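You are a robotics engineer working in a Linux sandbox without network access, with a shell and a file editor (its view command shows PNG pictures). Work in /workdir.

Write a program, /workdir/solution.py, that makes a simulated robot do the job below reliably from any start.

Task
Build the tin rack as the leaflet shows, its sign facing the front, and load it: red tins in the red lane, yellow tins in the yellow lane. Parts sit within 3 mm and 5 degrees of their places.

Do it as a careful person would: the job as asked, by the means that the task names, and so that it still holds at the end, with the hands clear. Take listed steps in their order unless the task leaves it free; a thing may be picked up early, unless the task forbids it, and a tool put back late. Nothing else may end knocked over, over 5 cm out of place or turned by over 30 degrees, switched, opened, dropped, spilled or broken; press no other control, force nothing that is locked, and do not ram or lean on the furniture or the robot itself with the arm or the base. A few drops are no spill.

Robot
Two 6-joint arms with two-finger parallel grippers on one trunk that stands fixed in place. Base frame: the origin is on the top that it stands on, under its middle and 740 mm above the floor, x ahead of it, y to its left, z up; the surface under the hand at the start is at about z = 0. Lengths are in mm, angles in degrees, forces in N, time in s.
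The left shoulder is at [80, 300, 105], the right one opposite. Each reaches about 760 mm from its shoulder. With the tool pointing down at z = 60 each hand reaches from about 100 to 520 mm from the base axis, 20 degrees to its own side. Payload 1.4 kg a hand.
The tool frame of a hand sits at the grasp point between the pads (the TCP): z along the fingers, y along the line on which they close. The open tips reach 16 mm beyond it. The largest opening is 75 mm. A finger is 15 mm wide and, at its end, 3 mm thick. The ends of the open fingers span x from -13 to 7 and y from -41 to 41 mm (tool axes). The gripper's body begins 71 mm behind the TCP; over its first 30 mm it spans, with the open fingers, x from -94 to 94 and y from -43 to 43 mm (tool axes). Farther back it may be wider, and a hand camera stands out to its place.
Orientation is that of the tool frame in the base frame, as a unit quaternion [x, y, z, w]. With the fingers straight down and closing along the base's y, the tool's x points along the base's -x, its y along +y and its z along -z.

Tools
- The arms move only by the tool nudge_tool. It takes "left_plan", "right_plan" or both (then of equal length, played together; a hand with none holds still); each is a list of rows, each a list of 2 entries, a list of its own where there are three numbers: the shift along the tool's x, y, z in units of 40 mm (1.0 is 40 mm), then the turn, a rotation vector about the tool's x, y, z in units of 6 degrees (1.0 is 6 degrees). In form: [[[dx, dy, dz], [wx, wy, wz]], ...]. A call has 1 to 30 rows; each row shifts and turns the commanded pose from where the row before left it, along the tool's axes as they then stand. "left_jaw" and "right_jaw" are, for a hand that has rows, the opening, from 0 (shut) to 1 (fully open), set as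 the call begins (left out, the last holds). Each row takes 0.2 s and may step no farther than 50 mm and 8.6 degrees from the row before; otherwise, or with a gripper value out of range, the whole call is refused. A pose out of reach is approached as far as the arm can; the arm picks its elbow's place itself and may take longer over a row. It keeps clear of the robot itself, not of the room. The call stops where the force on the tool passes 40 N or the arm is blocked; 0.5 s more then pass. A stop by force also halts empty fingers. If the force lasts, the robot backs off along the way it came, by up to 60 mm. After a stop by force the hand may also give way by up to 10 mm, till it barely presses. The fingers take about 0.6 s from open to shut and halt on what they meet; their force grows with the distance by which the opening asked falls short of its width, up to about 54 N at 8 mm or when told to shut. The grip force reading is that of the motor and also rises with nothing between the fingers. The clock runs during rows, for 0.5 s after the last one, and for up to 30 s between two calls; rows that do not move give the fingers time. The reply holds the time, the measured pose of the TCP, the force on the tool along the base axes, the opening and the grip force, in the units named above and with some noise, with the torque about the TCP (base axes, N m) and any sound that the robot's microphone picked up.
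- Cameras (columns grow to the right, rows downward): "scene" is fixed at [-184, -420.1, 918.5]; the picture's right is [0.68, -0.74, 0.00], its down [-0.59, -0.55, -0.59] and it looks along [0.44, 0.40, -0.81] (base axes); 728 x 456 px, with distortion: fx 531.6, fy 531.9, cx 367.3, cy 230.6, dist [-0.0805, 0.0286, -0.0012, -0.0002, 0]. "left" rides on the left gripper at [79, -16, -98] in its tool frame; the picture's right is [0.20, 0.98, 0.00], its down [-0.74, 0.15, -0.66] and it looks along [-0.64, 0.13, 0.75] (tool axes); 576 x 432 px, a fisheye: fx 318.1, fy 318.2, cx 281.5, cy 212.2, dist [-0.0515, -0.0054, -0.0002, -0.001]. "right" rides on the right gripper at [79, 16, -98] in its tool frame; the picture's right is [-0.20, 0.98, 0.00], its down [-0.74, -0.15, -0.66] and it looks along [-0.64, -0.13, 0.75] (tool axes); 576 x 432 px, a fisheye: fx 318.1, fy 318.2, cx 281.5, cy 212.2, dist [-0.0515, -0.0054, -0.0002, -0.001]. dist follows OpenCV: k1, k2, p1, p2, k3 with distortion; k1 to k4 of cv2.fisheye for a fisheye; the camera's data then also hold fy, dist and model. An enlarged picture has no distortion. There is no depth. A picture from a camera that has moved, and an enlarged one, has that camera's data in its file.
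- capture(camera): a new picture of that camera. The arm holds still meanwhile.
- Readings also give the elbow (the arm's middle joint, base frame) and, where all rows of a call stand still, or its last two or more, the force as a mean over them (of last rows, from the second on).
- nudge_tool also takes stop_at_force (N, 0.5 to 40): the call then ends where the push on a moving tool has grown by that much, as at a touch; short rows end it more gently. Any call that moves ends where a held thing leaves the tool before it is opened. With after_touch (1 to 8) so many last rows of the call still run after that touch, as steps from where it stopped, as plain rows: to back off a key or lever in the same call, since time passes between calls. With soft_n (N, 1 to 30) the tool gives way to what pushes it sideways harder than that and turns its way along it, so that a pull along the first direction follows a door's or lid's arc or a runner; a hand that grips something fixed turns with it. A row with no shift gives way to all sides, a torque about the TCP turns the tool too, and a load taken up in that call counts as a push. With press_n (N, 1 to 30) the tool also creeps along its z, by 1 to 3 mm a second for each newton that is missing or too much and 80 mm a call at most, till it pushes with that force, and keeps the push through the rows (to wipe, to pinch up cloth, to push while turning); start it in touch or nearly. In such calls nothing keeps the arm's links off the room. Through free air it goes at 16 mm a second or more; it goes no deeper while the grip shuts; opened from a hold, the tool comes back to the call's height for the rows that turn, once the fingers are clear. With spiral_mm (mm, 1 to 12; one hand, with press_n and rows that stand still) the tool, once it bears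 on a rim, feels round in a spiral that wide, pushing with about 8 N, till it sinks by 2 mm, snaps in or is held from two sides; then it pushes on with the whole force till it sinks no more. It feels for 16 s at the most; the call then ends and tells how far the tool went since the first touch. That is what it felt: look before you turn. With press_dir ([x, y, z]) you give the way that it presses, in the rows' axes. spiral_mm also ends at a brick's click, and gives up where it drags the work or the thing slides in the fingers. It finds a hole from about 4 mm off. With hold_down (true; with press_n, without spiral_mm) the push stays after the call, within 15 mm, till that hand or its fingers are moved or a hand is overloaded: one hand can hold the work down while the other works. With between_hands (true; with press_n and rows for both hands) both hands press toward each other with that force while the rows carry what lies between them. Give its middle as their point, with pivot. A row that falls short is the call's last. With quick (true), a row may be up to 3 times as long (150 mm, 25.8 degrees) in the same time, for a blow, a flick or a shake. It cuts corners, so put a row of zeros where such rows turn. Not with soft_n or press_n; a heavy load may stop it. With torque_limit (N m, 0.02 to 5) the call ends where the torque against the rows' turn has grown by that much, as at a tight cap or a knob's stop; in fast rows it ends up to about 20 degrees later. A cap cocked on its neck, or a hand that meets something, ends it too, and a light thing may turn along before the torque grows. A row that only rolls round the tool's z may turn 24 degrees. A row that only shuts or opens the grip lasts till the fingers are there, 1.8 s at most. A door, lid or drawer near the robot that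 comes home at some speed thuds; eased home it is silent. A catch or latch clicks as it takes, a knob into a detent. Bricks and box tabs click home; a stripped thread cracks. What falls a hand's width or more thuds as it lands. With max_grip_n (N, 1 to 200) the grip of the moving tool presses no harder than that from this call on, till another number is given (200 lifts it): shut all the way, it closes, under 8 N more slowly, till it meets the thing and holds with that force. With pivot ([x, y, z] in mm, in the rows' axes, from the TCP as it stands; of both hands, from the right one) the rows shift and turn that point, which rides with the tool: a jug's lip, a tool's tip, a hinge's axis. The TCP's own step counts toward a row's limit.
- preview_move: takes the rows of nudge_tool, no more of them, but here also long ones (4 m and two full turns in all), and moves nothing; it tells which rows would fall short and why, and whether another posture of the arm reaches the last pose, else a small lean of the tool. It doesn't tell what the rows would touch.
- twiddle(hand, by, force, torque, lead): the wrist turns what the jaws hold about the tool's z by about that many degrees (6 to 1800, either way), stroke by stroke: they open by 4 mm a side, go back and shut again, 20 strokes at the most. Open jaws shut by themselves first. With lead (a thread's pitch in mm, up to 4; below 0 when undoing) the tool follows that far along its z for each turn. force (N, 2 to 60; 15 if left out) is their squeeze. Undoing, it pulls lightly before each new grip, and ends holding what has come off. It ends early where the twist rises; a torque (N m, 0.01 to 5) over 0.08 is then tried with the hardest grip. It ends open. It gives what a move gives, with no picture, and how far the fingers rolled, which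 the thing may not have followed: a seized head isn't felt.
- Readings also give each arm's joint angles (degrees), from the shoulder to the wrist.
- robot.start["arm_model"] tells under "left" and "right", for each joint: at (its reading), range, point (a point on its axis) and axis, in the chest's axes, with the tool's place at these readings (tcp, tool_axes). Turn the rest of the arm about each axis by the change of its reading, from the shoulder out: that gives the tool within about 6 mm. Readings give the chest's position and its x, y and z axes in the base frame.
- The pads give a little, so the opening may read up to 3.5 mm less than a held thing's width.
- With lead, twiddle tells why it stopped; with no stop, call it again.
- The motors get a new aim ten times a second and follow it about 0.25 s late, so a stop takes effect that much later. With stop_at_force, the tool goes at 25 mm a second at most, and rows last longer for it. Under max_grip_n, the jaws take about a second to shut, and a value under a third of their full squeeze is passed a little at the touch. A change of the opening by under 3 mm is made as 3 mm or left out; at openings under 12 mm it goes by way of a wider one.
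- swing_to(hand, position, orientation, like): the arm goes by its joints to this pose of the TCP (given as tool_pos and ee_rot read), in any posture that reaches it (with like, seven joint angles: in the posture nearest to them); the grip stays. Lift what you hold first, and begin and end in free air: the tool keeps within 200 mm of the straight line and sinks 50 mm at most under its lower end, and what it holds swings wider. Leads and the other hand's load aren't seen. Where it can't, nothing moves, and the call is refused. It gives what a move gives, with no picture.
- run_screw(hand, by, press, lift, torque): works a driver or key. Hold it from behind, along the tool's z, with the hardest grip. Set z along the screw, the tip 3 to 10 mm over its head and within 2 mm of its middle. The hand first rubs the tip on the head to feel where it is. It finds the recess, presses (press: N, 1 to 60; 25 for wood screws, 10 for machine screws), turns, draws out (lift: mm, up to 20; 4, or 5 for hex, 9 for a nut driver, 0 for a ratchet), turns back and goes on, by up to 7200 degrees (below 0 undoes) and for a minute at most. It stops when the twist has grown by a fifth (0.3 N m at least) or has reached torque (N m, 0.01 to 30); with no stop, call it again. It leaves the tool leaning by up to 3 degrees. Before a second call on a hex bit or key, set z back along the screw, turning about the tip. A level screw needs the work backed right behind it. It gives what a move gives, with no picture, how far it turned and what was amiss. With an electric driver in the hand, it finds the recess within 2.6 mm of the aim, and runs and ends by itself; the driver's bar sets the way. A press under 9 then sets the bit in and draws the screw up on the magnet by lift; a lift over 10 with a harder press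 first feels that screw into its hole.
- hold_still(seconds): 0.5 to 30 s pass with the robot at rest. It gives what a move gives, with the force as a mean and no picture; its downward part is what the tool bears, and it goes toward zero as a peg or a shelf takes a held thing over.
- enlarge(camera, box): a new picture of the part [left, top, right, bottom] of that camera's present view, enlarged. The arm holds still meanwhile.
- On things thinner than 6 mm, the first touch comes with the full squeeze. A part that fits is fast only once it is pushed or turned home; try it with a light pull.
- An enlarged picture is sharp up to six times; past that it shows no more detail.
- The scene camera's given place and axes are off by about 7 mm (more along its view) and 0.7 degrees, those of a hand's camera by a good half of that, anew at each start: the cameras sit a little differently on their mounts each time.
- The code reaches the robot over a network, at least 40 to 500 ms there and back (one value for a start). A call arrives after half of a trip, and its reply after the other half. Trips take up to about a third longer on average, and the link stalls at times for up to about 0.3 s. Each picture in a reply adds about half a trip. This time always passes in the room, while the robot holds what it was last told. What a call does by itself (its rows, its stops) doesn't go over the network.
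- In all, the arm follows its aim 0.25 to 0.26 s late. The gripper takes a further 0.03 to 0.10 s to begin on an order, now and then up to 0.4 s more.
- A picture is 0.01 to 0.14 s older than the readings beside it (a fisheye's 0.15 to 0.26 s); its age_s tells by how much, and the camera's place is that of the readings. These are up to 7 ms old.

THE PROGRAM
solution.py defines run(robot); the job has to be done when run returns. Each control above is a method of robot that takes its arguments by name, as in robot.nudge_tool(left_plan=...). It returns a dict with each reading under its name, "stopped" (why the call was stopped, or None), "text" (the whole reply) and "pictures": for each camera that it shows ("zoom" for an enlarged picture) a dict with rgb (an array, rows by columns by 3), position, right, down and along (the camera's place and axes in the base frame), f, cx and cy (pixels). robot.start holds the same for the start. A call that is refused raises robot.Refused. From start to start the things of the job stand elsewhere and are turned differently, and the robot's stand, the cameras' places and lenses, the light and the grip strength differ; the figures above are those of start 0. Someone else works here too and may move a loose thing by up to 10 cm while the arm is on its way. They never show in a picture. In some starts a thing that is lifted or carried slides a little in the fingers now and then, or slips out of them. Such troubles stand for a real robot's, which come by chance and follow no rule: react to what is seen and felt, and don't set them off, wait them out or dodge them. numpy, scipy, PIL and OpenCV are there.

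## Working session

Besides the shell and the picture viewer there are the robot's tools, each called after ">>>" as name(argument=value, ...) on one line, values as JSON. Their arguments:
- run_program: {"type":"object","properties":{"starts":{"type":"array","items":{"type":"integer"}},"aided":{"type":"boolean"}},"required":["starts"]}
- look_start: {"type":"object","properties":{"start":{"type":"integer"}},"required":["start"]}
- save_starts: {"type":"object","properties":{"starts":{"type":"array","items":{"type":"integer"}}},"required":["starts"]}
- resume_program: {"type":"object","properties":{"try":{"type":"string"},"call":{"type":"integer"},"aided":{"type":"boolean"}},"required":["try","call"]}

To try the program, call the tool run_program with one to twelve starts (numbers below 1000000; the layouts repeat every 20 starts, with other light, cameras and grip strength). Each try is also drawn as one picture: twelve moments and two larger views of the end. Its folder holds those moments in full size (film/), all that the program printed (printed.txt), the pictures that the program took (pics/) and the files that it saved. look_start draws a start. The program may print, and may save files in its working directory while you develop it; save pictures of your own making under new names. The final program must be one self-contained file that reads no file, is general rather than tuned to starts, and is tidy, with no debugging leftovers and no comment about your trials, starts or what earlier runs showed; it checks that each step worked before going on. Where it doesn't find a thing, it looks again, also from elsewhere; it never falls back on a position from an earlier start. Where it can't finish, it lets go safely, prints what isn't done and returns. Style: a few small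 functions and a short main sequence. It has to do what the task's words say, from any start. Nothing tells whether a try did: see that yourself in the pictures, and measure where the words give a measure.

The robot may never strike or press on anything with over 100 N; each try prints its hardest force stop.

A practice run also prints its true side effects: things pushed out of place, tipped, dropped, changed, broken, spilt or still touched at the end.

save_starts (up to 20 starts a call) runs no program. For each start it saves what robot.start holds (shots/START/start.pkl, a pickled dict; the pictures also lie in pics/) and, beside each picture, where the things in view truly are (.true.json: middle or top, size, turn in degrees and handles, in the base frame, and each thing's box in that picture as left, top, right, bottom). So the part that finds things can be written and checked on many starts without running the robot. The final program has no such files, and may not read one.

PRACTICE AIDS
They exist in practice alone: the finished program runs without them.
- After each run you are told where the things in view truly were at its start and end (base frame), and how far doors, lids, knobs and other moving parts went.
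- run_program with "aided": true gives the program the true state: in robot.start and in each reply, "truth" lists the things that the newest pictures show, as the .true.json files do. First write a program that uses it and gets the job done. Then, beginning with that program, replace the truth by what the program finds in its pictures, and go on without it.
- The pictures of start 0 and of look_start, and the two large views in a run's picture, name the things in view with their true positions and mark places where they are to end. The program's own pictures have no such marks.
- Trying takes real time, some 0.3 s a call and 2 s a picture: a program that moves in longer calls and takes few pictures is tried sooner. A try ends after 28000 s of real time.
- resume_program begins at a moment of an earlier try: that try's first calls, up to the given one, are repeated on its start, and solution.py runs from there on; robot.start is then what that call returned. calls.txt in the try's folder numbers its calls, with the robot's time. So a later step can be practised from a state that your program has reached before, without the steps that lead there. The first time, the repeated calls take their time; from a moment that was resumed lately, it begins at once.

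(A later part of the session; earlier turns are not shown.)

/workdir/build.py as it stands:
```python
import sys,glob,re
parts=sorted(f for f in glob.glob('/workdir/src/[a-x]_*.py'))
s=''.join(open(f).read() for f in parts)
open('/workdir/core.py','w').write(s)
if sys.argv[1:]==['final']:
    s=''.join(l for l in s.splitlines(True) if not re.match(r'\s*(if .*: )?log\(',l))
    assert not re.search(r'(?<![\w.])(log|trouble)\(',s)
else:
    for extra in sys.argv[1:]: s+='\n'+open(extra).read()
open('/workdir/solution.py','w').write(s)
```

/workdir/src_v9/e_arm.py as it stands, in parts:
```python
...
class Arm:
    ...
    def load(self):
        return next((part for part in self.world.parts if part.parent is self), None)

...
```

View /workdir/v/a.png

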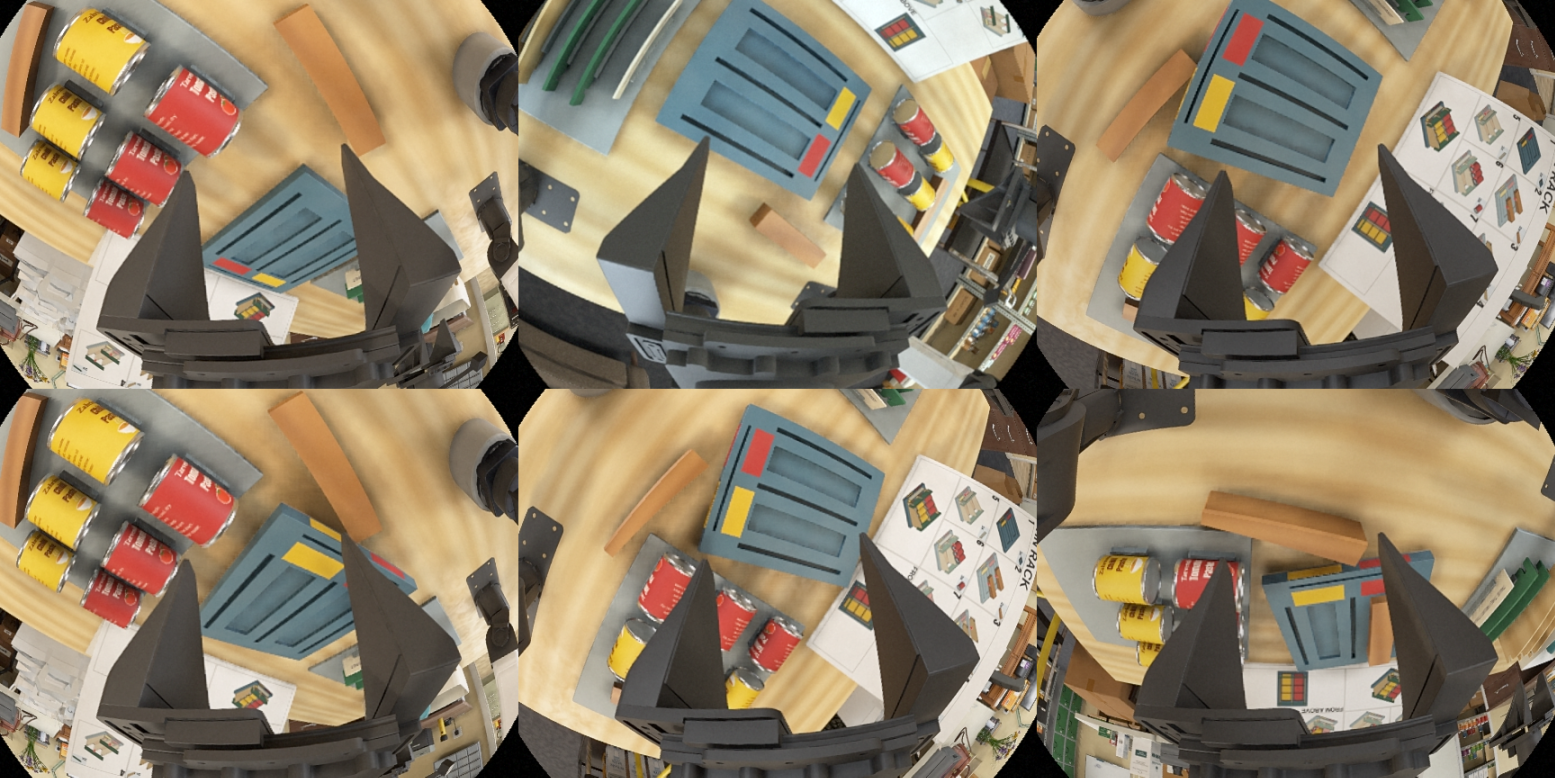

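View /workdir/v/b.png

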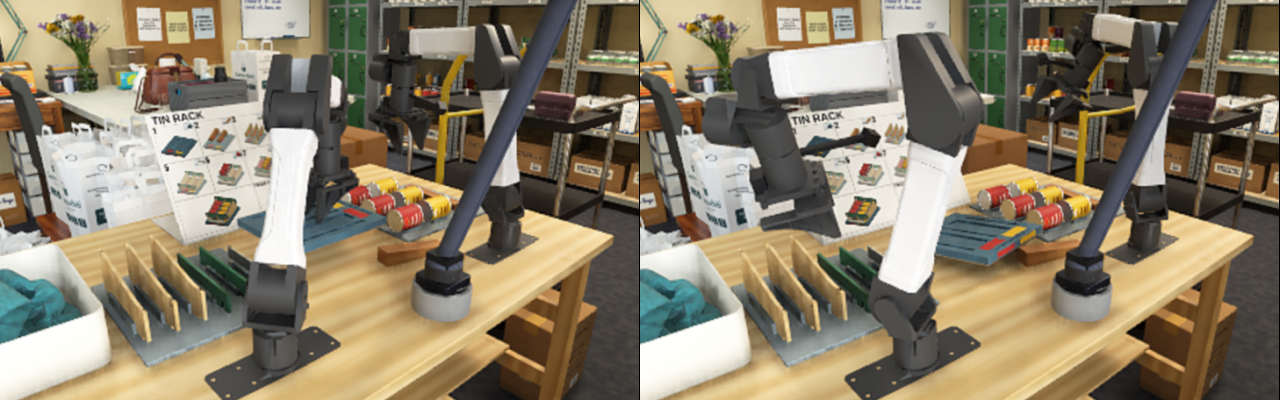

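```bash
cd /workdir; for d in runs/02[5-9]* runs/03* runs/04*; do if grep -q "between the fingers\|not where it was\|turned in the fing" $d/printed.txt 2>/dev/null; then echo "$d: $(grep 'between the fingers\|not where it was\|turned in the fing' $d/printed.txt | tr '\n' ';')"; fi; done; cat cfg.txt; python3 build.py devrun.py
```

```text
runs/026_start22:   step 6 call 241 the rack is not where it was;
runs/027_start41:   step 8 call 538 the red tin is not where it was;  step 13 call 699 the yellow tin is not where it was;
runs/027_start42:   step 9 call 324 the rack is not where it was;
runs/027_start43:   step 8 call 486 the red tin has turned in the fingers;  step 8 call 490 the red tin has turned in the fingers;
runs/028_start47:   step 7 call 359 the sign has turned in the fingers;
runs/031_start44:   step 8 call 336 the rack is not where it was;  step 8 call 350 the rack is not where it was;
runs/031_start51:   step 0 call 51 the base is not where it was;
runs/036_start50:   step 2 call 196 the wall is not where it was;  step 5 call 584 the cross bar is not between the fingers;
runs/036_start53:   step 1 call 121 the ramp is not where it was;  step 2 call 170 the wall is not where it was;  step 4 call 309 the rack is not where it was;
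runs/036_start54:   step 8 call 462 the rack is not where it was;
runs/038_start56:   step 8 call 391 the rack is not where it was;
runs/038_start58:   step 6 call 288 the cross bar is not where it was;
runs/038_start59:   step 0 call 54 the ramp is not where it was;
runs/039_start61:   step 5 call 240 the cross bar is not between the fingers;
runs/039_start63:   step 8 call 389 the red tin has turned in the fingers;
runs/039_start65:   step 7 call 340 the rack is not where it was;
runs/039_start67:   step 12 call 649 the yellow tin is not between the fingers;  step 12 call 662 the yellow tin is not where it was;  step 12 call 675 the yellow tin is not where it was;  step 12 call 688 the yellow tin is not where it was;
runs/039_start68:   step 1 call 119 the ramp is not where it was;  step 1 call 128 the ramp is not where it was;  step 1 call 137 the ramp is not where it was;  step 1 call 146 the ramp is not where it was;  step 12 call 665 the yellow tin is not between the fingers;
runs/039_start69:   step 1 call 104 the ramp is not where it was;  step 1 call 110 the ramp is not where it was;  step 7 call 390 the sign is not between the fingers;  step 11 call 528 the rack is not where it was;  step 11 call 544 the rack is not where it was;
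runs/039_start91:   step 1 call 123 the ramp is not where it was;
runs/041_start74:   step 4 call 517 the wall has turned in the fingers;
runs/041_start76:   step 9 call 394 the red tin has turned in the fingers;
runs/046_start114:   step 6 call 366 the cross bar is not where it was;
runs/046_start97:   step 4 call 179 the wall is not where it was;
runs/046_start99:   step 8 call 342 the red tin has turned in the fingers;
{}
```

>>> run_program(starts=[107,111])

```text
start 107: the program ran to its end; ended at 942 s after 591 calls; force stops 0; side effects: none; picture: runs/048_start107/film.png
truly, at the start (base frame, mm): tin rack base middle [339.0, 28.0, 11.0], turned 104.0 degrees; lane wall middle [307.0, 433.0, 51.0], turned -91.0 degrees; lane wall middle [307.0, 387.0, 51.0], turned -91.0 degrees; lane wall middle [306.0, 341.0, 51.0], turned -91.0 degrees; cross bar middle [305.0, 295.0, 27.0], turned -1.0 degrees; cross bar middle [304.0, 249.0, 27.0], turned -1.0 degrees; lane ramp middle [381.0, -493.0, 16.0], turned 59.0 degrees; lane ramp middle [348.0, -356.0, 25.0], turned 97.0 degrees; tomato paste tin middle [257.0, -157.0, 36.0], turned -89.0 degrees; tomato paste tin middle [345.0, -157.0, 36.0], turned -90.0 degrees; tomato paste tin middle [433.0, -157.0, 36.0], turned -90.0 degrees; chilli paste tin middle [257.0, -257.0, 36.0], turned -89.0 degrees; chilli paste tin middle [345.0, -257.0, 36.0], turned -89.0 degrees; chilli paste tin middle [433.0, -257.0, 36.0], turned -90.0 degrees; rack sign middle [303.0, 203.0, 27.0], turned -1.0 degrees; tin board middle [345.0, -270.0, 9.0], turned -90.0 degrees
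truly, at the end (base frame, mm): tin rack base middle [303.0, 50.0, 11.0], turned -90.0 degrees; lane wall middle [313.0, -30.0, 54.0], turned -90.0 degrees; lane wall middle [313.0, 50.0, 54.0], turned -90.0 degrees; lane wall middle [312.0, 130.0, 54.0], turned -90.0 degrees; cross bar middle [405.0, 50.0, 85.0], turned -90.0 degrees; cross bar middle [220.0, 50.0, 61.0], turned -90.0 degrees; lane ramp middle [309.0, 10.0, 31.0], turned -90.0 degrees; lane ramp middle [310.0, 90.0, 31.0], turned -90.0 degrees; tomato paste tin middle [356.0, 90.0, 70.0], turned -1.0 degrees; tomato paste tin middle [302.0, 91.0, 65.0], turned 0.0 degrees; tomato paste tin middle [250.0, 89.0, 59.0], turned 0.0 degrees; chilli paste tin middle [355.0, 12.0, 70.0], turned 0.0 degrees; chilli paste tin middle [302.0, 11.0, 65.0], turned 0.0 degrees; chilli paste tin middle [250.0, 11.0, 59.0], turned 0.0 degrees; rack sign middle [191.0, 51.0, 29.0], turned -90.0 degrees; tin board middle [345.0, -270.0, 9.0], turned -90.0 degrees
done, real 1579

start 111: the program ran to its end; ended at 847 s after 536 calls; force stops 0; side effects: none; picture: runs/048_start111/film.png
truly, at the start (base frame, mm): tin rack base middle [366.0, 44.0, 11.0], turned 91.0 degrees; lane wall middle [299.0, 431.0, 51.0], turned -91.0 degrees; lane wall middle [299.0, 385.0, 51.0], turned -91.0 degrees; lane wall middle [298.0, 339.0, 51.0], turned -91.0 degrees; cross bar middle [298.0, 293.0, 27.0], turned -1.0 degrees; cross bar middle [297.0, 247.0, 27.0], turned -1.0 degrees; lane ramp middle [157.0, -111.0, 16.0], turned -13.0 degrees; lane ramp middle [324.0, -382.0, 25.0], turned -83.0 degrees; tomato paste tin middle [254.0, -194.0, 36.0], turned -92.0 degrees; tomato paste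 tin middle [342.0, -198.0, 36.0], turned -92.0 degrees; tomato paste tin middle [430.0, -201.0, 36.0], turned -92.0 degrees; chilli paste tin middle [250.0, -294.0, 36.0], turned -92.0 degrees; chilli paste tin middle [338.0, -298.0, 36.0], turned -92.0 degrees; chilli paste tin middle [426.0, -301.0, 36.0], turned -92.0 degrees; rack sign middle [296.0, 201.0, 27.0], turned -1.0 degrees; tin board middle [337.0, -311.0, 9.0], turned -92.0 degrees
truly, at the end (base frame, mm): tin rack base middle [319.0, -29.0, 12.0], turned -78.0 degrees; lane wall middle [344.0, -105.0, 56.0], turned -78.0 degrees; lane wall middle [328.0, -26.0, 55.0], turned -78.0 degrees; lane wall middle [312.0, 52.0, 54.0], turned -78.0 degrees; cross bar middle [419.0, -8.0, 86.0], turned -78.0 degrees; cross bar middle [238.0, -45.0, 63.0], turned -78.0 degrees; lane ramp middle [333.0, -67.0, 33.0], turned -79.0 degrees; lane ramp middle [317.0, 12.0, 32.0], turned -78.0 degrees; tomato paste tin middle [362.0, 23.0, 71.0], turned 11.0 degrees; tomato paste tin middle [310.0, 12.0, 66.0], turned 11.0 degrees; tomato paste tin middle [259.0, 0.0, 61.0], turned 11.0 degrees; chilli paste tin middle [378.0, -55.0, 72.0], turned 11.0 degrees; chilli paste tin middle [326.0, -66.0, 67.0], turned 11.0 degrees; chilli paste tin middle [274.0, -76.0, 61.0], turned 11.0 degrees; rack sign middle [209.0, -51.0, 31.0], turned -78.0 degrees; tin board middle [337.0, -311.0, 9.0], turned -92.0 degrees
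done, real 1505
```

```bash
cd /workdir; cat lg.sh; grep -n "turn \|^base \|MISHAP\|NOTE\|checkpoint [0-2] \|^#" runs/048_start111/log.txt | sed -n 1,110p | cut -c1-170 | grep -v "^[0-9]*:#[0-9] \|^[0-9]*:#[1-3][0-9] " | head -90
```

```text
#!/bin/bash
# lg.sh RUNPREFIX FROM TO : compact log
D=$(ls -d /workdir/runs/$1* | tail -1)
sed -n "${2:-1},${3:-\$}p" $D/log.txt | grep -v "^#.* g [0-9.]* *$" | sed 's/ s \[.*//; s/  */ /g; s/np.float64//g; s/array//g' | cut -c1-${4:-200}
69:base [374.14  44.23  -0.13  -0.03   0.04  90.72]
85:== checkpoint 0 call 38 real 137 {'nudg': 35, 'prev': 32, 'capt': 29}
86:turn 1.9 0 [220.    19.23  55.  ] [330.    29.23  -2.  ] left
87:#40 85s r 9  p [ 332.9 -299.5  171.3] f [-3.  0. -1.] q [ 0  9 84 85 90 -2] g 74.9  
88:#42 88s l 11 {'left_jaw': 0.9} p [368.   46.6  93.5] f [-3.  3. -0.] q [35 40 58 83 88 36] g 67.1  
90:#44 90s l 5  p [365.4  47.9  54.8] f [ 5. -2.  2.] q [35 39 69 74 88 36] g 67.1  
92:#46 92s l 3  p [364.7  47.6  33.6] f [ 0. -1.  0.] q [35 39 73 69 88 36] g 67.1  
93:#47 93s l 3 {'left_jaw': 0.0} p [364.1  47.   33.3] f [-0.  1.  0.] q [35 39 74 69 88 36] g 44.5  
94:#48 95s l 7  p [363.6  46.7  84.1] f [ -1.   2. -17.] q [35 39 62 81 87 36] g 44.5  
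95:#49 97s l 6  p [366.3  46.6  90. ] f [ -4.   3. -17.] q [35 39 61 82 88 36] g 44.5  
96:base [373.74  44.22  56.61  -0.25  -0.17  90.84] [-0.17 -0.34  0.1  -0.16  0.02 -0.15]
97:#50 99s l 6  p [209.7  22.5  89.1] f [  2.  -2. -13.] q [54 16 94 71 88 54] g 44.5  
98:base [216.49  18.49  56.73   0.09  -0.03  90.24] [ 0.21 -0.31  0.2  -0.43  0.01 -0.2 ]
99:#51 102s l 10  p [215.5  26.7  89.2] f [ -2.   3. -17.] q [56 19 90 72 88 26] g 44.5  
100:base [222.01  22.05  57.14  -0.13  -0.21  60.93] [-0.13 -0.09  0.12 -0.58 -0.12 -0.1 ]
101:#52 104s l 11  p [215.2  25.1  87.9] f [  0.  -0. -16.] q [60 21 89 72 88 -7] g 44.5  
102:base [220.93  19.61  56.7   -0.27  -0.34  22.94] [-0.18  0.07  0.06 -0.52 -0.29 -0.05]
103:#53 107s l 9  p [235.6  26.   85.5] f [ -4.   5. -16.] q [ 60  22  88  72  88 -30] g 44.5  
104:base [240.85  20.42  55.05  -0.47  -0.01   0.09] [-0.12  0.25 -0.28 -0.16 -0.14  0.07]
105:#54 109s l 6  p [324.1  32.9  86.7] f [ -3.   3. -17.] q [ 49  32  72  77  88 -41] g 44.5  
106:base [329.72  28.31  56.65  -0.29  -0.02   0.4 ] [-0.14  0.22 -0.13 -0.23 -0.02  0.05]
107:#55 110s l 5  p [324.8  31.4  33.2] f [  1.  -2. -10.] q [ 49  34  82  66  88 -41] g 44.5  
108:base [330.55  26.55   3.18  -0.62  -0.17   0.33] [-0.14  0.22 -0.13 -0.23 -0.02  0.05]
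109:#56 112s l 3 {'left_jaw': 0.7} p [325.4  29.7  37. ] f [-2.  2.  0.] q [ 49  33  81  66  88 -41] g 54.6  
110:#57 113s l 5  p [326.2  28.8  90. ] f [ 0.  0. -1.] q [ 49  33  70  78  88 -41] g 54.6  
111:#59 117s l 12 {'left_jaw': 1.0} p [249.6  91.  240.5] f [ 2. -1.  2.] q [ 70 -12  97  79 113 -90] g 74.5  
113:turn -2.8 -78 [200.     3.09  55.  ] [330.   -26.91  -2.  ] left
114:#62 124s l 12 {'left_jaw': 0.9} p [325.1  31.   90.8] f [-3.  3. -1.] q [ 49  33  70  79  88 -41] g 66.7  
116:#64 126s l 5  p [323.9  28.9  56.7] f [-1.  0.  1.] q [ 49  33  77  71  88 -41] g 66.7  
118:#66 128s l 3  p [322.5  30.1  31.3] f [0. 0. 1.] q [ 49  34  82  66  88 -41] g 66.7  
119:#67 129s l 3 {'left_jaw': 0.0} p [324.4  31.2  31.7] f [-1. -1.  0.] q [ 49  34  82  66  88 -41] g 44.5  
120:#68 131s l 7  p [325.7  33.2  83.9] f [  1.   2. -16.] q [ 49  33  71  78  88 -41] g 44.5  
121:#69 133s l 6  p [323.9  31.4  83.9] f [ -1.   1. -17.] q [ 49  33  71  78  87 -41] g 44.5  
122:base [330.36  27.64  52.22   0.17   0.6    0.11] [ 0.06 -0.79  0.38 -0.32  0.07  0.23]
123:#70 135s l 6  p [192.    5.9  87.7] f [  2.  -3. -15.] q [ 67  22  87  72  87 -23] g 44.5  
124:base [197.12  -0.41  55.91  -0.53   0.8    0.2 ] [ 0.1  -1.01  0.83 -0.46  0.72  0.15]
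125:#71 137s l 6  p [196.1  10.6  87.2] f [  1.  -1. -16.] q [ 69  18  92  71  88 -46] g 44.5  
126:base [201.18   4.28  56.5   -0.43  -0.08 -25.53] [-0.21 -0.66  0.58 -0.33  0.82  0.09]
127:#72 139s l 6  p [194.1   8.1  85.2] f [  0.  -1. -16.] q [ 72  14  98  70  88 -77] g 44.5  
128:base [198.72   2.01  55.58  -0.5   -0.02 -58.58] [-0.21 -0.57  0.53 -0.19  1.03 -0.01]
129:#73 141s l 6  p [217.3   4.1  87. ] f [ -2.   4. -18.] q [  68   13   98   70   87 -101] g 44.5  
130:base [222.05  -1.14  57.8   -0.45   0.37 -78.45] [-0.13 -0.15  0.44 -0.64  1.39 -0.05]
131:#74 142s l 6  p [324.5 -23.   85.4] f [ -3.   5. -17.] q [  55   30   75   76   88 -113] g 44.5  
132:base [329.79 -27.25  56.31  -0.19  -0.22 -78.45] [-0.19 -0.02  0.34 -0.57  1.44  0.07]
133:#75 144s l 5  p [324.4 -24.9  33.9] f [  0.   0. -10.] q [  55   32   85   65   88 -113] g 44.5  
134:base [329.76 -29.34   4.81  -0.29  -0.49 -78.33] [-0.19 -0.02  0.34 -0.57  1.44  0.07]
135:#76 146s l 4 {'left_jaw': 0.7} p [327.8 -24.8  34.8] f [ 0. -0.  1.] q [  56   32   84   64   89 -113] g 54.6  
136:#77 147s l 5  p [329.3 -23.3  86.9] f [ 1.  1. -1.] q [  56   30   75   76   90 -113] g 54.6  
137:#79 153s l 25  p [334.8 296.9 171.7] f [ 2. -1.  1.] q [ 0  9 83 85 88 -1] g 54.6  
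138:#81 156s r 9 {'right_jaw': 1.0} p [ 269.6 -102.   248.4] f [ 2. -0.  2.] q [21 -7 91 79 64 65] g 74.9  
141:#84 159s r 9 {'right_jaw': 1.0} p [ 294.3 -304.9  154.4] f [1. 1. 2.] q [  2 -12 108  76 109  70] g 74.9  
144:NOTE ends 1 [ 9.75 -1.05 -0.28]
147:#87 166s l 22 {'left_jaw': 1.0} p [191.6 146.8 274.9] f [ 2. -0.  2.] q [ 90 -33 107  79 129 -50] g 74.5  
148:#89 170s r 13 {'right_jaw': 0.7} p [ 336.9 -384.3   95.4] f [-1.  0. -0.] q [-13  13  97  70  90 -22] g 56.2  
150:#91 172s r 5  p [ 334.8 -383.6   58.6] f [1. 0. 1.] q [-13  14 104  62  91 -22] g 56.2  
152:#93 173s r 3  p [ 335.  -381.9   35.6] f [ 0. -2.  2.] q [-13  16 107  58  91 -22] g 56.2  
153:#94 175s r 3 {'right_jaw': 0.0} p [ 334.8 -381.7   35.7] f [-1.  0.  0.] q [-13  16 107  58  90 -22] g 33.1  
154:#95 177s r 6  p [ 334.9 -381.2   82.9] f [-0. -1. -3.] q [-13  14  99  69  90 -22] g 33.1  
155:#97 181s r 16  p [329.4  15.7  72.3] f [-5. -6. -3.] q [46 44 56 81 89 33] g 33.1  
160:#100 184s r 5  p [328.8  13.1  57. ] f [0. 1. 0.] q [46 44 60 78 90 33] g 33.1  
162:#101 185s r 5  p [328.5  13.2  58. ] f [-0. -0.  0.] q [46 43 61 77 90 33] g 33.1  
170:#104 188s r 5  p [328.2  13.   45.7] f [0. 2. 2.] q [46 44 63 75 90 33] g 33.1  
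171:#105 190s r 5  p [328.4  13.2  45.6] f [1. 2. 4.] q [46 44 63 75 90 33] g 33.1  
178:#108 192s r 3 {'right_jaw': 0.6} p [328.3  12.1  45.7] f [-1. -0. -0.] q [46 44 63 75 90 33] g 44.5  
179:#109 194s r 5  p [326.7   9.8  96.5] f [ 1.  2. -0.] q [46 42 53 85 90 33] g 44.5  
186:== checkpoint 1 call 111 real 349 {'nudg': 178, 'prev': 48, 'capt': 60, 'enla': 8}
188:#113 200s l 22  p [327.2 295.2 173.7] f [-4. -1. -3.] q [ 0  8 85 85 88  1] g 74.5  
189:#115 203s r 10 {'right_jaw': 1.0} p [ 125.3 -120.8  146.6] f [0. 0. 1.] q [ 64 -15 112  78  94  46] g 74.9  
192:NOTE ends 0 [ 2.92 -0.42 -1.55]
195:#118 208s l 13 {'left_jaw': 1.0} p [302.2 196.  204. ] f [2. 1. 1.] q [  7  -7  96  81  50 -64] g 74.5  
196:#120 211s r 10 {'right_jaw': 0.7} p [ 162.4 -100.2   89.5] f [-0. -1.  0.] q [ 65  -2 114  66  90 -14] g 56.2  
198:#122 213s r 5  p [162.  -99.6  52.8] f [0. 0. 1.] q [ 65   1 120  58  90 -13] g 56.2  
200:#124 215s r 3  p [162.6 -98.4  29.1] f [-0.  0.  2.] q [ 65   4 123  53  90 -13] g 56.2  
201:#125 217s r 3 {'right_jaw': 0.0} p [163.  -98.5  29.2] f [-0.  1.  1.] q [ 65   4 123  53  90 -13] g 33.5  
202:#126 218s r 6  p [163.4 -99.3  76.4] f [-1. -0. -2.] q [ 65   1 115  64  90 -13] g 33.5  
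203:#128 222s r 12  p [347.5 -65.9  74.9] f [-4. -3. -2.] q [36 32 74 74 90 24] g 33.5  
208:#131 224s r 5  p [348.5 -64.5  55.8] f [0. 1. 1.] q [37 33 77 70 90 24] g 33.5  
210:#132 226s r 5  p [347.8 -66.3  55.8] f [ 0. -0.  1.] q [37 33 78 70 90 24] g 33.5  
212:#133 228s r 5  p [347.6 -65.3  58.2] f [-0.  0.  0.] q [37 33 77 70 90 24] g 33.5  
219:#136 230s r 5  p [346.3 -64.4  55.7] f [1. 1. 2.] q [37 33 78 70 90 24] g 33.5  
221:#137 232s r 5  p [346.6 -65.   55.4] f [ 1.  0. -0.] q [37 33 78 70 90 24] g 33.5  
224:#138 234s r 5  p [347.4 -65.1  47.5] f [0. 0. 2.] q [36 34 79 68 90 24] g 33.5  
226:#139 235s r 2  p [346.9 -65.5  44.4] f [0. 0. 2.] q [36 34 80 68 90 24] g 33.5  
227:#140 236s r 5  p [346.8 -65.3  44.7] f [1. 1. 0.] q [36 33 80 68 90 24] g 33.5  
234:#143 239s r 3 {'right_jaw': 0.6} p [346.2 -65.3  44.6] f [-1. -1. -0.] q [37 33 80 68 90 24] g 44.5  
235:#144 240s r 5  p [345.6 -66.5  96.7] f [-1. -1. -1.] q [36 33 69 80 90 24] g 44.5  
242:== checkpoint 2 call 146 real 456 {'nudg': 243, 'prev': 56, 'capt': 78, 'enla': 18}
246:#148 247s r 19 {'right_jaw': 1.0} p [ 276.6 -166.5  204.4] f [ 1. -1.  2.] q [ 30 -25 110  70  72 -96] g 74.9  
247:#150 250s l 13 {'left_jaw': 0.4} p [301.6 334.3 111. ] f [ 0. -0.  1.] q [ -8   5 103  74  87  -9] g 28.1  
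249:#152 252s l 5  p [301.8 336.2  70.7] f [ 0. -0.  2.] q [ -8   6 110  65  88  -9] g 28.1  
```

```bash
cd /workdir; awk '/== checkpoint 7 /,/== checkpoint 8 /' runs/048_start107/log.txt | cut -c1-175 | head -80
```

```text
== checkpoint 7 call 371 real 1141 {'nudg': 745, 'prev': 70, 'capt': 173, 'enla': 71}
home? True [-155.94  113.19   -4.21    0.14   -0.01   89.14] 290.3 -4.4
grip sign 0.62 [-16.   0.  31.] [ 0.  0. -1.] [0. 1. 0.] [   0.   -111.85   13.      0.      0.      0.  ] left
watch 4.88 [  4.59 -24.57 111.78  79.56  48.    -3.41]
#373 574s l 15 {'left_jaw': 0.3} p [289.6 203.5 101.4] f [-0. -0.  2.] q [ 19   3 107  69  90  21] g 25.2  
  o166 l sign       0.91/0.49/101 d [-1.1  -0.16 -0.07  0.07  0.07 -0.04] s [2.66 2.04 1.5  0.34 0.39 0.65] 0.2s
#375 576s l 5  p [287.9 202.1  64.1] f [0. 0. 2.] q [ 20   4 114  61  90  21] g 25.2  
  o167 l sign       0.98/0.87/104 d [-0.95 -1.45 -0.52  0.05  0.1  -0.3 ] s [1.8  0.81 1.3  0.32 0.37 0.19] 0.1s
#377 578s l 3  p [287.8 201.7  42.3] f [0. 0. 1.] q [ 20   6 117  56  90  22] g 25.2  
#378 579s l 3 {'left_jaw': 0.0} p [288.  202.2  42.2] f [-0. -0. -0.] q [ 20   6 117  56  90  22] g 2.2  
#379 580s l 3  p [287.2 202.5  62.5] f [-2.  0. -2.] q [ 20   5 114  61  90  21] g 2.2  
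rise [-0.8   0.29 20.35]
#380 582s l 4  p [287.  202.4  90.4] f [-0. -1. -2.] q [ 20   4 109  67  90  21] g 2.2  
#382 587s l 19  p [186.9  59.1  84.6] f [ 1. -0.  1.] q [ 64   5 108  62  88 -23] g 2.2  
  o168 r base       0.95/0.80/220 d [ 0.08 -0.15  0.01 -0.   -0.01  0.02] s [0.14 0.08 0.12 0.04 0.04 0.03] 0.1s
  o169 l base       0.95/0.73/133 d [ 0.46  0.87  3.1   0.26 -0.31 -0.09] s [2.54 1.62 2.27 0.25 0.45 0.34] 0.2s
  o170 r sign       0.99/0.88/109 d [-0.33 -0.49  0.64 -0.11 -0.03  0.16] s [2.25 0.63 2.3  0.71 1.66 0.73] 0.1s
  o171 l sign       1.00/1.00/60 d [ 0.17  0.01  0.51 -0.25  0.13 -0.04] s [1.32 0.38 0.99 0.21 0.32 0.14] 0.1s
#385 590s l 5  p [187.6  59.1  67.3] f [-0. -0.  1.] q [ 65   5 112  57  88 -23] g 2.2  
hover 0.74 [-0.24 -0.17  0.11 -0.06  0.24  0.14]
#386 592s l 5  p [188.3  58.4  67.4] f [0. 0. 1.] q [ 64   5 112  57  88 -23] g 2.2  
hover 0.99 [-0.07 -0.15  0.04 -0.21  0.05  0.07]
#387 594s l 5  p [188.9  59.8  66.3] f [1. 1. 2.] q [ 64   5 112  57  88 -23] g 2.2  
hover 1.09 [ 0.21 -0.1   0.25 -0.24 -0.05 -0.13]
#388 595s l 5  p [188.5  59.3  66.8] f [0. 1. 1.] q [ 64   5 112  57  88 -23] g 2.2  
hover 0.6 [ 0.03  0.05 -0.02  0.02  0.02 -0.27]
  o172 r base       0.96/0.80/186 d [ 0.02 -0.1   0.01 -0.   -0.    0.01] s [0.17 0.08 0.15 0.03 0.04 0.03] 0.1s
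  o173 l base       0.90/0.82/156 d [-0.3   0.02  0.01 -0.01  0.06 -0.01] s [1.76 1.09 1.22 0.17 0.31 0.18] 0.2s
  o174 r sign       1.00/1.00/107 d [ 0.12 -0.   -0.22  0.03 -0.11 -0.  ] s [1.07 0.21 1.1  0.15 0.74 0.11] 0.1s
  o175 l sign       0.98/0.93/60 d [-0.12 -0.02  0.23 -0.1   0.13  0.  ] s [0.65 0.14 0.59 0.12 0.32 0.1 ] 0.1s
change 1.24
#391 598s l 5  p [187.7  59.3  65.3] f [-0. -2.  1.] q [ 64   5 112  57  88 -23] g 2.2  
hover 0.91 [-0.    0.47 -0.14  0.12 -0.16  0.08]
#392 600s l 5  p [188.3  57.9  66.5] f [ 1. -0.  2.] q [ 64   5 112  57  88 -23] g 2.2  
hover 1.7 [-0.12  0.09 -0.04 -0.28 -0.03 -0.12]
#393 602s l 5  p [187.4  59.6  66.8] f [-1.  1.  0.] q [ 64   5 112  57  88 -23] g 2.2  
hover 0.91 [-0.14 -0.18  0.2  -0.1   0.06  0.22]
entry (0, 0) [ 5.08 -0.78 12.08  0.08 -5.07  0.05] lean 0.0
#394 604s l 5  p [188.5  60.3  53.4] f [ 0.  2. -0.] q [ 64   6 114  54  88 -23] g 2.2  
#395 605s l 5  p [189.1  65.6  54.4] f [ 0. -3.  1.] q [ 64   4 116  54  88 -24] g 2.2  
#396 607s l 5  p [187.7  63.7  47.8] f [-0.  1.  0.] q [ 65   9 113  56  90 -23] g 2.2  
#397 609s l 5  p [187.3  62.5  47.3] f [-1.  3. -1.] q [ 65   9 112  57  90 -22] g 2.2  
felt [-0.31 -1.12  0.68 -0.3  -0.51 -0.28] 1.3
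  o176 r base       0.91/0.82/115 d [-0.19 -0.32 -0.   -0.01  0.    0.06] s [0.53 0.51 0.17 0.03 0.05 0.2 ] 0.1s
  o177 l base       0.88/0.58/107 d [ 0.07 -0.08  1.38  0.08 -0.12  0.03] s [2.37 1.45 2.2  0.26 0.47 0.33] 0.2s
  o178 r sign       0.83/0.48/59 d [ 0.5   0.07 -0.12  0.03 -0.09  0.03] s [1.08 0.26 1.16 0.16 0.76 0.14] 0.2s
  o179 l sign       1.00/1.00/40 d [-0.5   0.04  0.15 -0.01  0.27  0.01] s [0.75 0.11 0.76 0.1  0.54 0.09] 0.1s
seen [-0.77  0.13 -0.84 -0.29 -0.26 -0.26] -0.5
#400 612s l 3 {'left_jaw': 0.2} p [184.8  63.   47.7] f [-1. -1.  0.] q [ 65   9 112  57  89 -22] g 13.0  
#401 613s l 5  p [183.8  65.  102.5] f [-0. -0. -1.] q [ 65   7 102  70  89 -22] g 13.1  
  o180 r base       0.93/0.84/144 d [-0.01 -0.   -0.01 -0.01  0.   -0.01] s [0.25 0.15 0.22 0.03 0.05 0.07] 0.2s
  o181 l base       0.94/0.66/269 d [-1.25  1.16 -0.07  0.02  0.07  0.26] s [1.94 1.02 1.61 0.21 0.38 0.17] 0.1s
  o182 r sign       0.97/0.62/96 d [ 1.08 -0.75 -0.98  1.76  0.08  0.05] s [1.51 1.5  1.51 1.   1.   0.7 ] 0.1s
  o183 l sign       0.97/0.97/70 d [-1.22  0.62 -1.19 -0.14  0.19  0.05] s [1.14 0.5  1.08 0.69 0.43 0.14] 0.1s
home? True [-0.93 -0.15 -2.97  1.4  -0.   -0.16] 1.5 -2.9
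home? True [-0.93 -0.15 -2.97  1.4  -0.   -0.16] 1.5 -2.9
== checkpoint 8 call 403 real 1214 {'nudg': 791, 'prev': 73, 'capt': 185, 'enla': 79}
```

```bash
cd /workdir; for d in runs/0[2-4]*; do [ -f $d/log.txt ] && grep -n "between the fingers" $d/log.txt | cut -d: -f1 | while read n; do echo "== $d line $n: $(sed -n ${n}p $d/log.txt)"; head -$n $d/log.txt | grep "^#" | tail -5 | cut -c1-120; done; done; python3 - <<'E'
import json,glob
for f in glob.glob('/workdir/shots/11/pics/*scene.true.json')+glob.glob('/workdir/shots/11/*scene.true.json'):
    d=json.load(open(f))
    for t in (d if isinstance(d,list) else d.get('things',d)):
        if 'board' in t['name'] or 'tomato' in t['name']: print(t)
E
```

```text
== runs/036_start50 line 1223: MISHAP the cross bar is not between the fingers
#578 874s l 17 {'left_jaw': 0.4} p [358.2 313.4 101.8] f [-2. -0. -1.] q [ -4  -2 111  52  88   2] g 28.2  
#580 876s l 5  p [366.9 315.2  66.1] f [ 2. -1.  0.] q [ -4   1 116  43  88   2] g 28.2  
#582 878s l 3  p [372.4 315.4  43.7] f [0. 0. 1.] q [ -4   4 119  38  88   2] g 28.2  
#583 879s l 3 {'left_jaw': 0.0} p [372.4 314.2  42.7] f [-1. -0.  0.] q [ -4   4 119  38  88   2] g 18.2  
#584 880s l 3 {'left_jaw': 0.4} p [372.9 314.1  42.9] f [1. 0. 1.] q [ -4   4 119  38  88   2] g 28.2  
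== runs/039_start61 line 387: MISHAP the cross bar is not between the fingers
#234 388s l 15 {'left_jaw': 0.4} p [281.1 393.2 105.1] f [2. 0. 2.] q [-23 -14 121  56  82 -28] g 28.2  
#236 390s l 5  p [286.9 398.6  65.9] f [0. 1. 1.] q [-24 -11 128  47  83 -28] g 28.2  
#238 393s l 3  p [292.1 396.4  42.8] f [-2.  0. -1.] q [-22  -9 131  41  83 -27] g 28.2  
#239 394s l 3 {'left_jaw': 0.0} p [291.9 396.   42.5] f [-0. -0.  0.] q [-22  -8 131  41  83 -27] g 18.4  
#240 396s l 3 {'left_jaw': 0.4} p [291.9 396.   42.5] f [0. 0. 0.] q [-22  -8 131  41  83 -27] g 28.2  
== runs/039_start67 line 1179: MISHAP the yellow tin is not between the fingers
#643 1123s r 16 {'right_jaw': 1.0} p [320.2  10.5 129.9] f [-2. -3. -2.] q [ 51  26  70  71  82 -37] g 73.4  
#645 1126s r 6  p [333.   32.6  83.4] f [-3. -6.  1.] q [ 51  35  67  68  82 -39] g 73.4  
#647 1129s r 3  p [334.8  32.6  80.6] f [-3. -2. 15.] q [ 52  34  69  66  84 -38] g 73.1  
#648 1131s r 3 {'right_jaw': 0.0} p [343.8  33.5  79.2] f [-1. -3.  8.] q [ 52  35  69  65  86 -38] g 46.4  
#649 1133s r 3 {'right_jaw': 1.0} p [343.6  28.9  74.8] f [-2. -3.  7.] q [ 51  35  70  65  86 -38] g 72.4  
== runs/039_start68 line 1366: MISHAP the yellow tin is not between the fingers
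#659 904s l 20 {'left_jaw': 1.0} p [336.6  72.4  98.9] f [-1.  0. -0.] q [ 40  32  69  85  79 -50] g 74.9  
#661 906s l 4  p [326.6  82.1  85.8] f [ 2.  1. 10.] q [ 41  34  71  86  82 -48] g 74.6  
#663 907s l 3  p [324.7  82.   82.8] f [-0.  3. 23.] q [ 41  35  70  87  82 -47] g 74.4  
#664 909s l 3 {'left_jaw': 0.0} p [327.2  84.7  77.9] f [ 4.  2. 13.] q [ 40  36  70  87  82 -47] g 41.3  
#665 910s l 3 {'left_jaw': 1.0} p [313.9  84.3  84.1] f [-1.  2. 17.] q [ 41  36  70  90  81 -47] g 73.0  
== runs/039_start69 line 725: MISHAP the sign is not between the fingers
#384 628s l 4 {'left_jaw': 0.3} p [194.2  25.7  72.2] f [0. 1. 1.] q [ 72  34  80  85 102 -14] g 25.0  stops so far: 1, 
#386 631s l 6  p [195.2  68.6  44.2] f [-0. -2.  3.] q [ 73  36  90  83 109 -10] g 25.0  stops so far: 1, the hardest at
#388 634s l 4  p [196.6  74.8  35.3] f [-6. -7. 11.] q [ 74  32  97  76 114  -6] g 25.0  stops so far: 1, the hardest at
#389 636s l 3 {'left_jaw': 0.0} p [200.   81.5  25.4] f [ 0. -1.  1.] q [ 74  34  98  75 114  -6] g 0.0  stops so far: 1
#390 637s l 3 {'left_jaw': 0.3} p [188.1  83.2  22.9] f [-7. -3.  6.] q [ 74  34  98  76 111  -6] g 24.6  stops so far: 
{'name': 'tomato paste tin', 'centre': [254.0, -194.0, 36.0], 'size': [53.0, 53.0, 70.0], 'yaw': -92.0, 'tilt': 90, 'foot_top_z': [9.0, 62.0], 'box': [384, 187, 412, 217]}
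{'name': 'tomato paste tin', 'centre': [342.0, -198.0, 36.0], 'size': [53.0, 53.0, 70.0], 'yaw': -92.0, 'tilt': 90, 'foot_top_z': [9.0, 62.0], 'box': [372, 181, 383, 201]}
{'name': 'tomato paste tin', 'centre': [430.0, -201.0, 36.0], 'size': [53.0, 53.0, 70.0], 'yaw': -92.0, 'tilt': 90, 'foot_top_z': [9.0, 62.0]}
{'name': 'tin board', 'centre': [337.0, -311.0, 9.0], 'size': [310.0, 280.0, 17.0], 'yaw': -92.0, 'tilt': 0, 'foot_top_z': [0.0, 17.0], 'box': [359, 153, 445, 224]}
```

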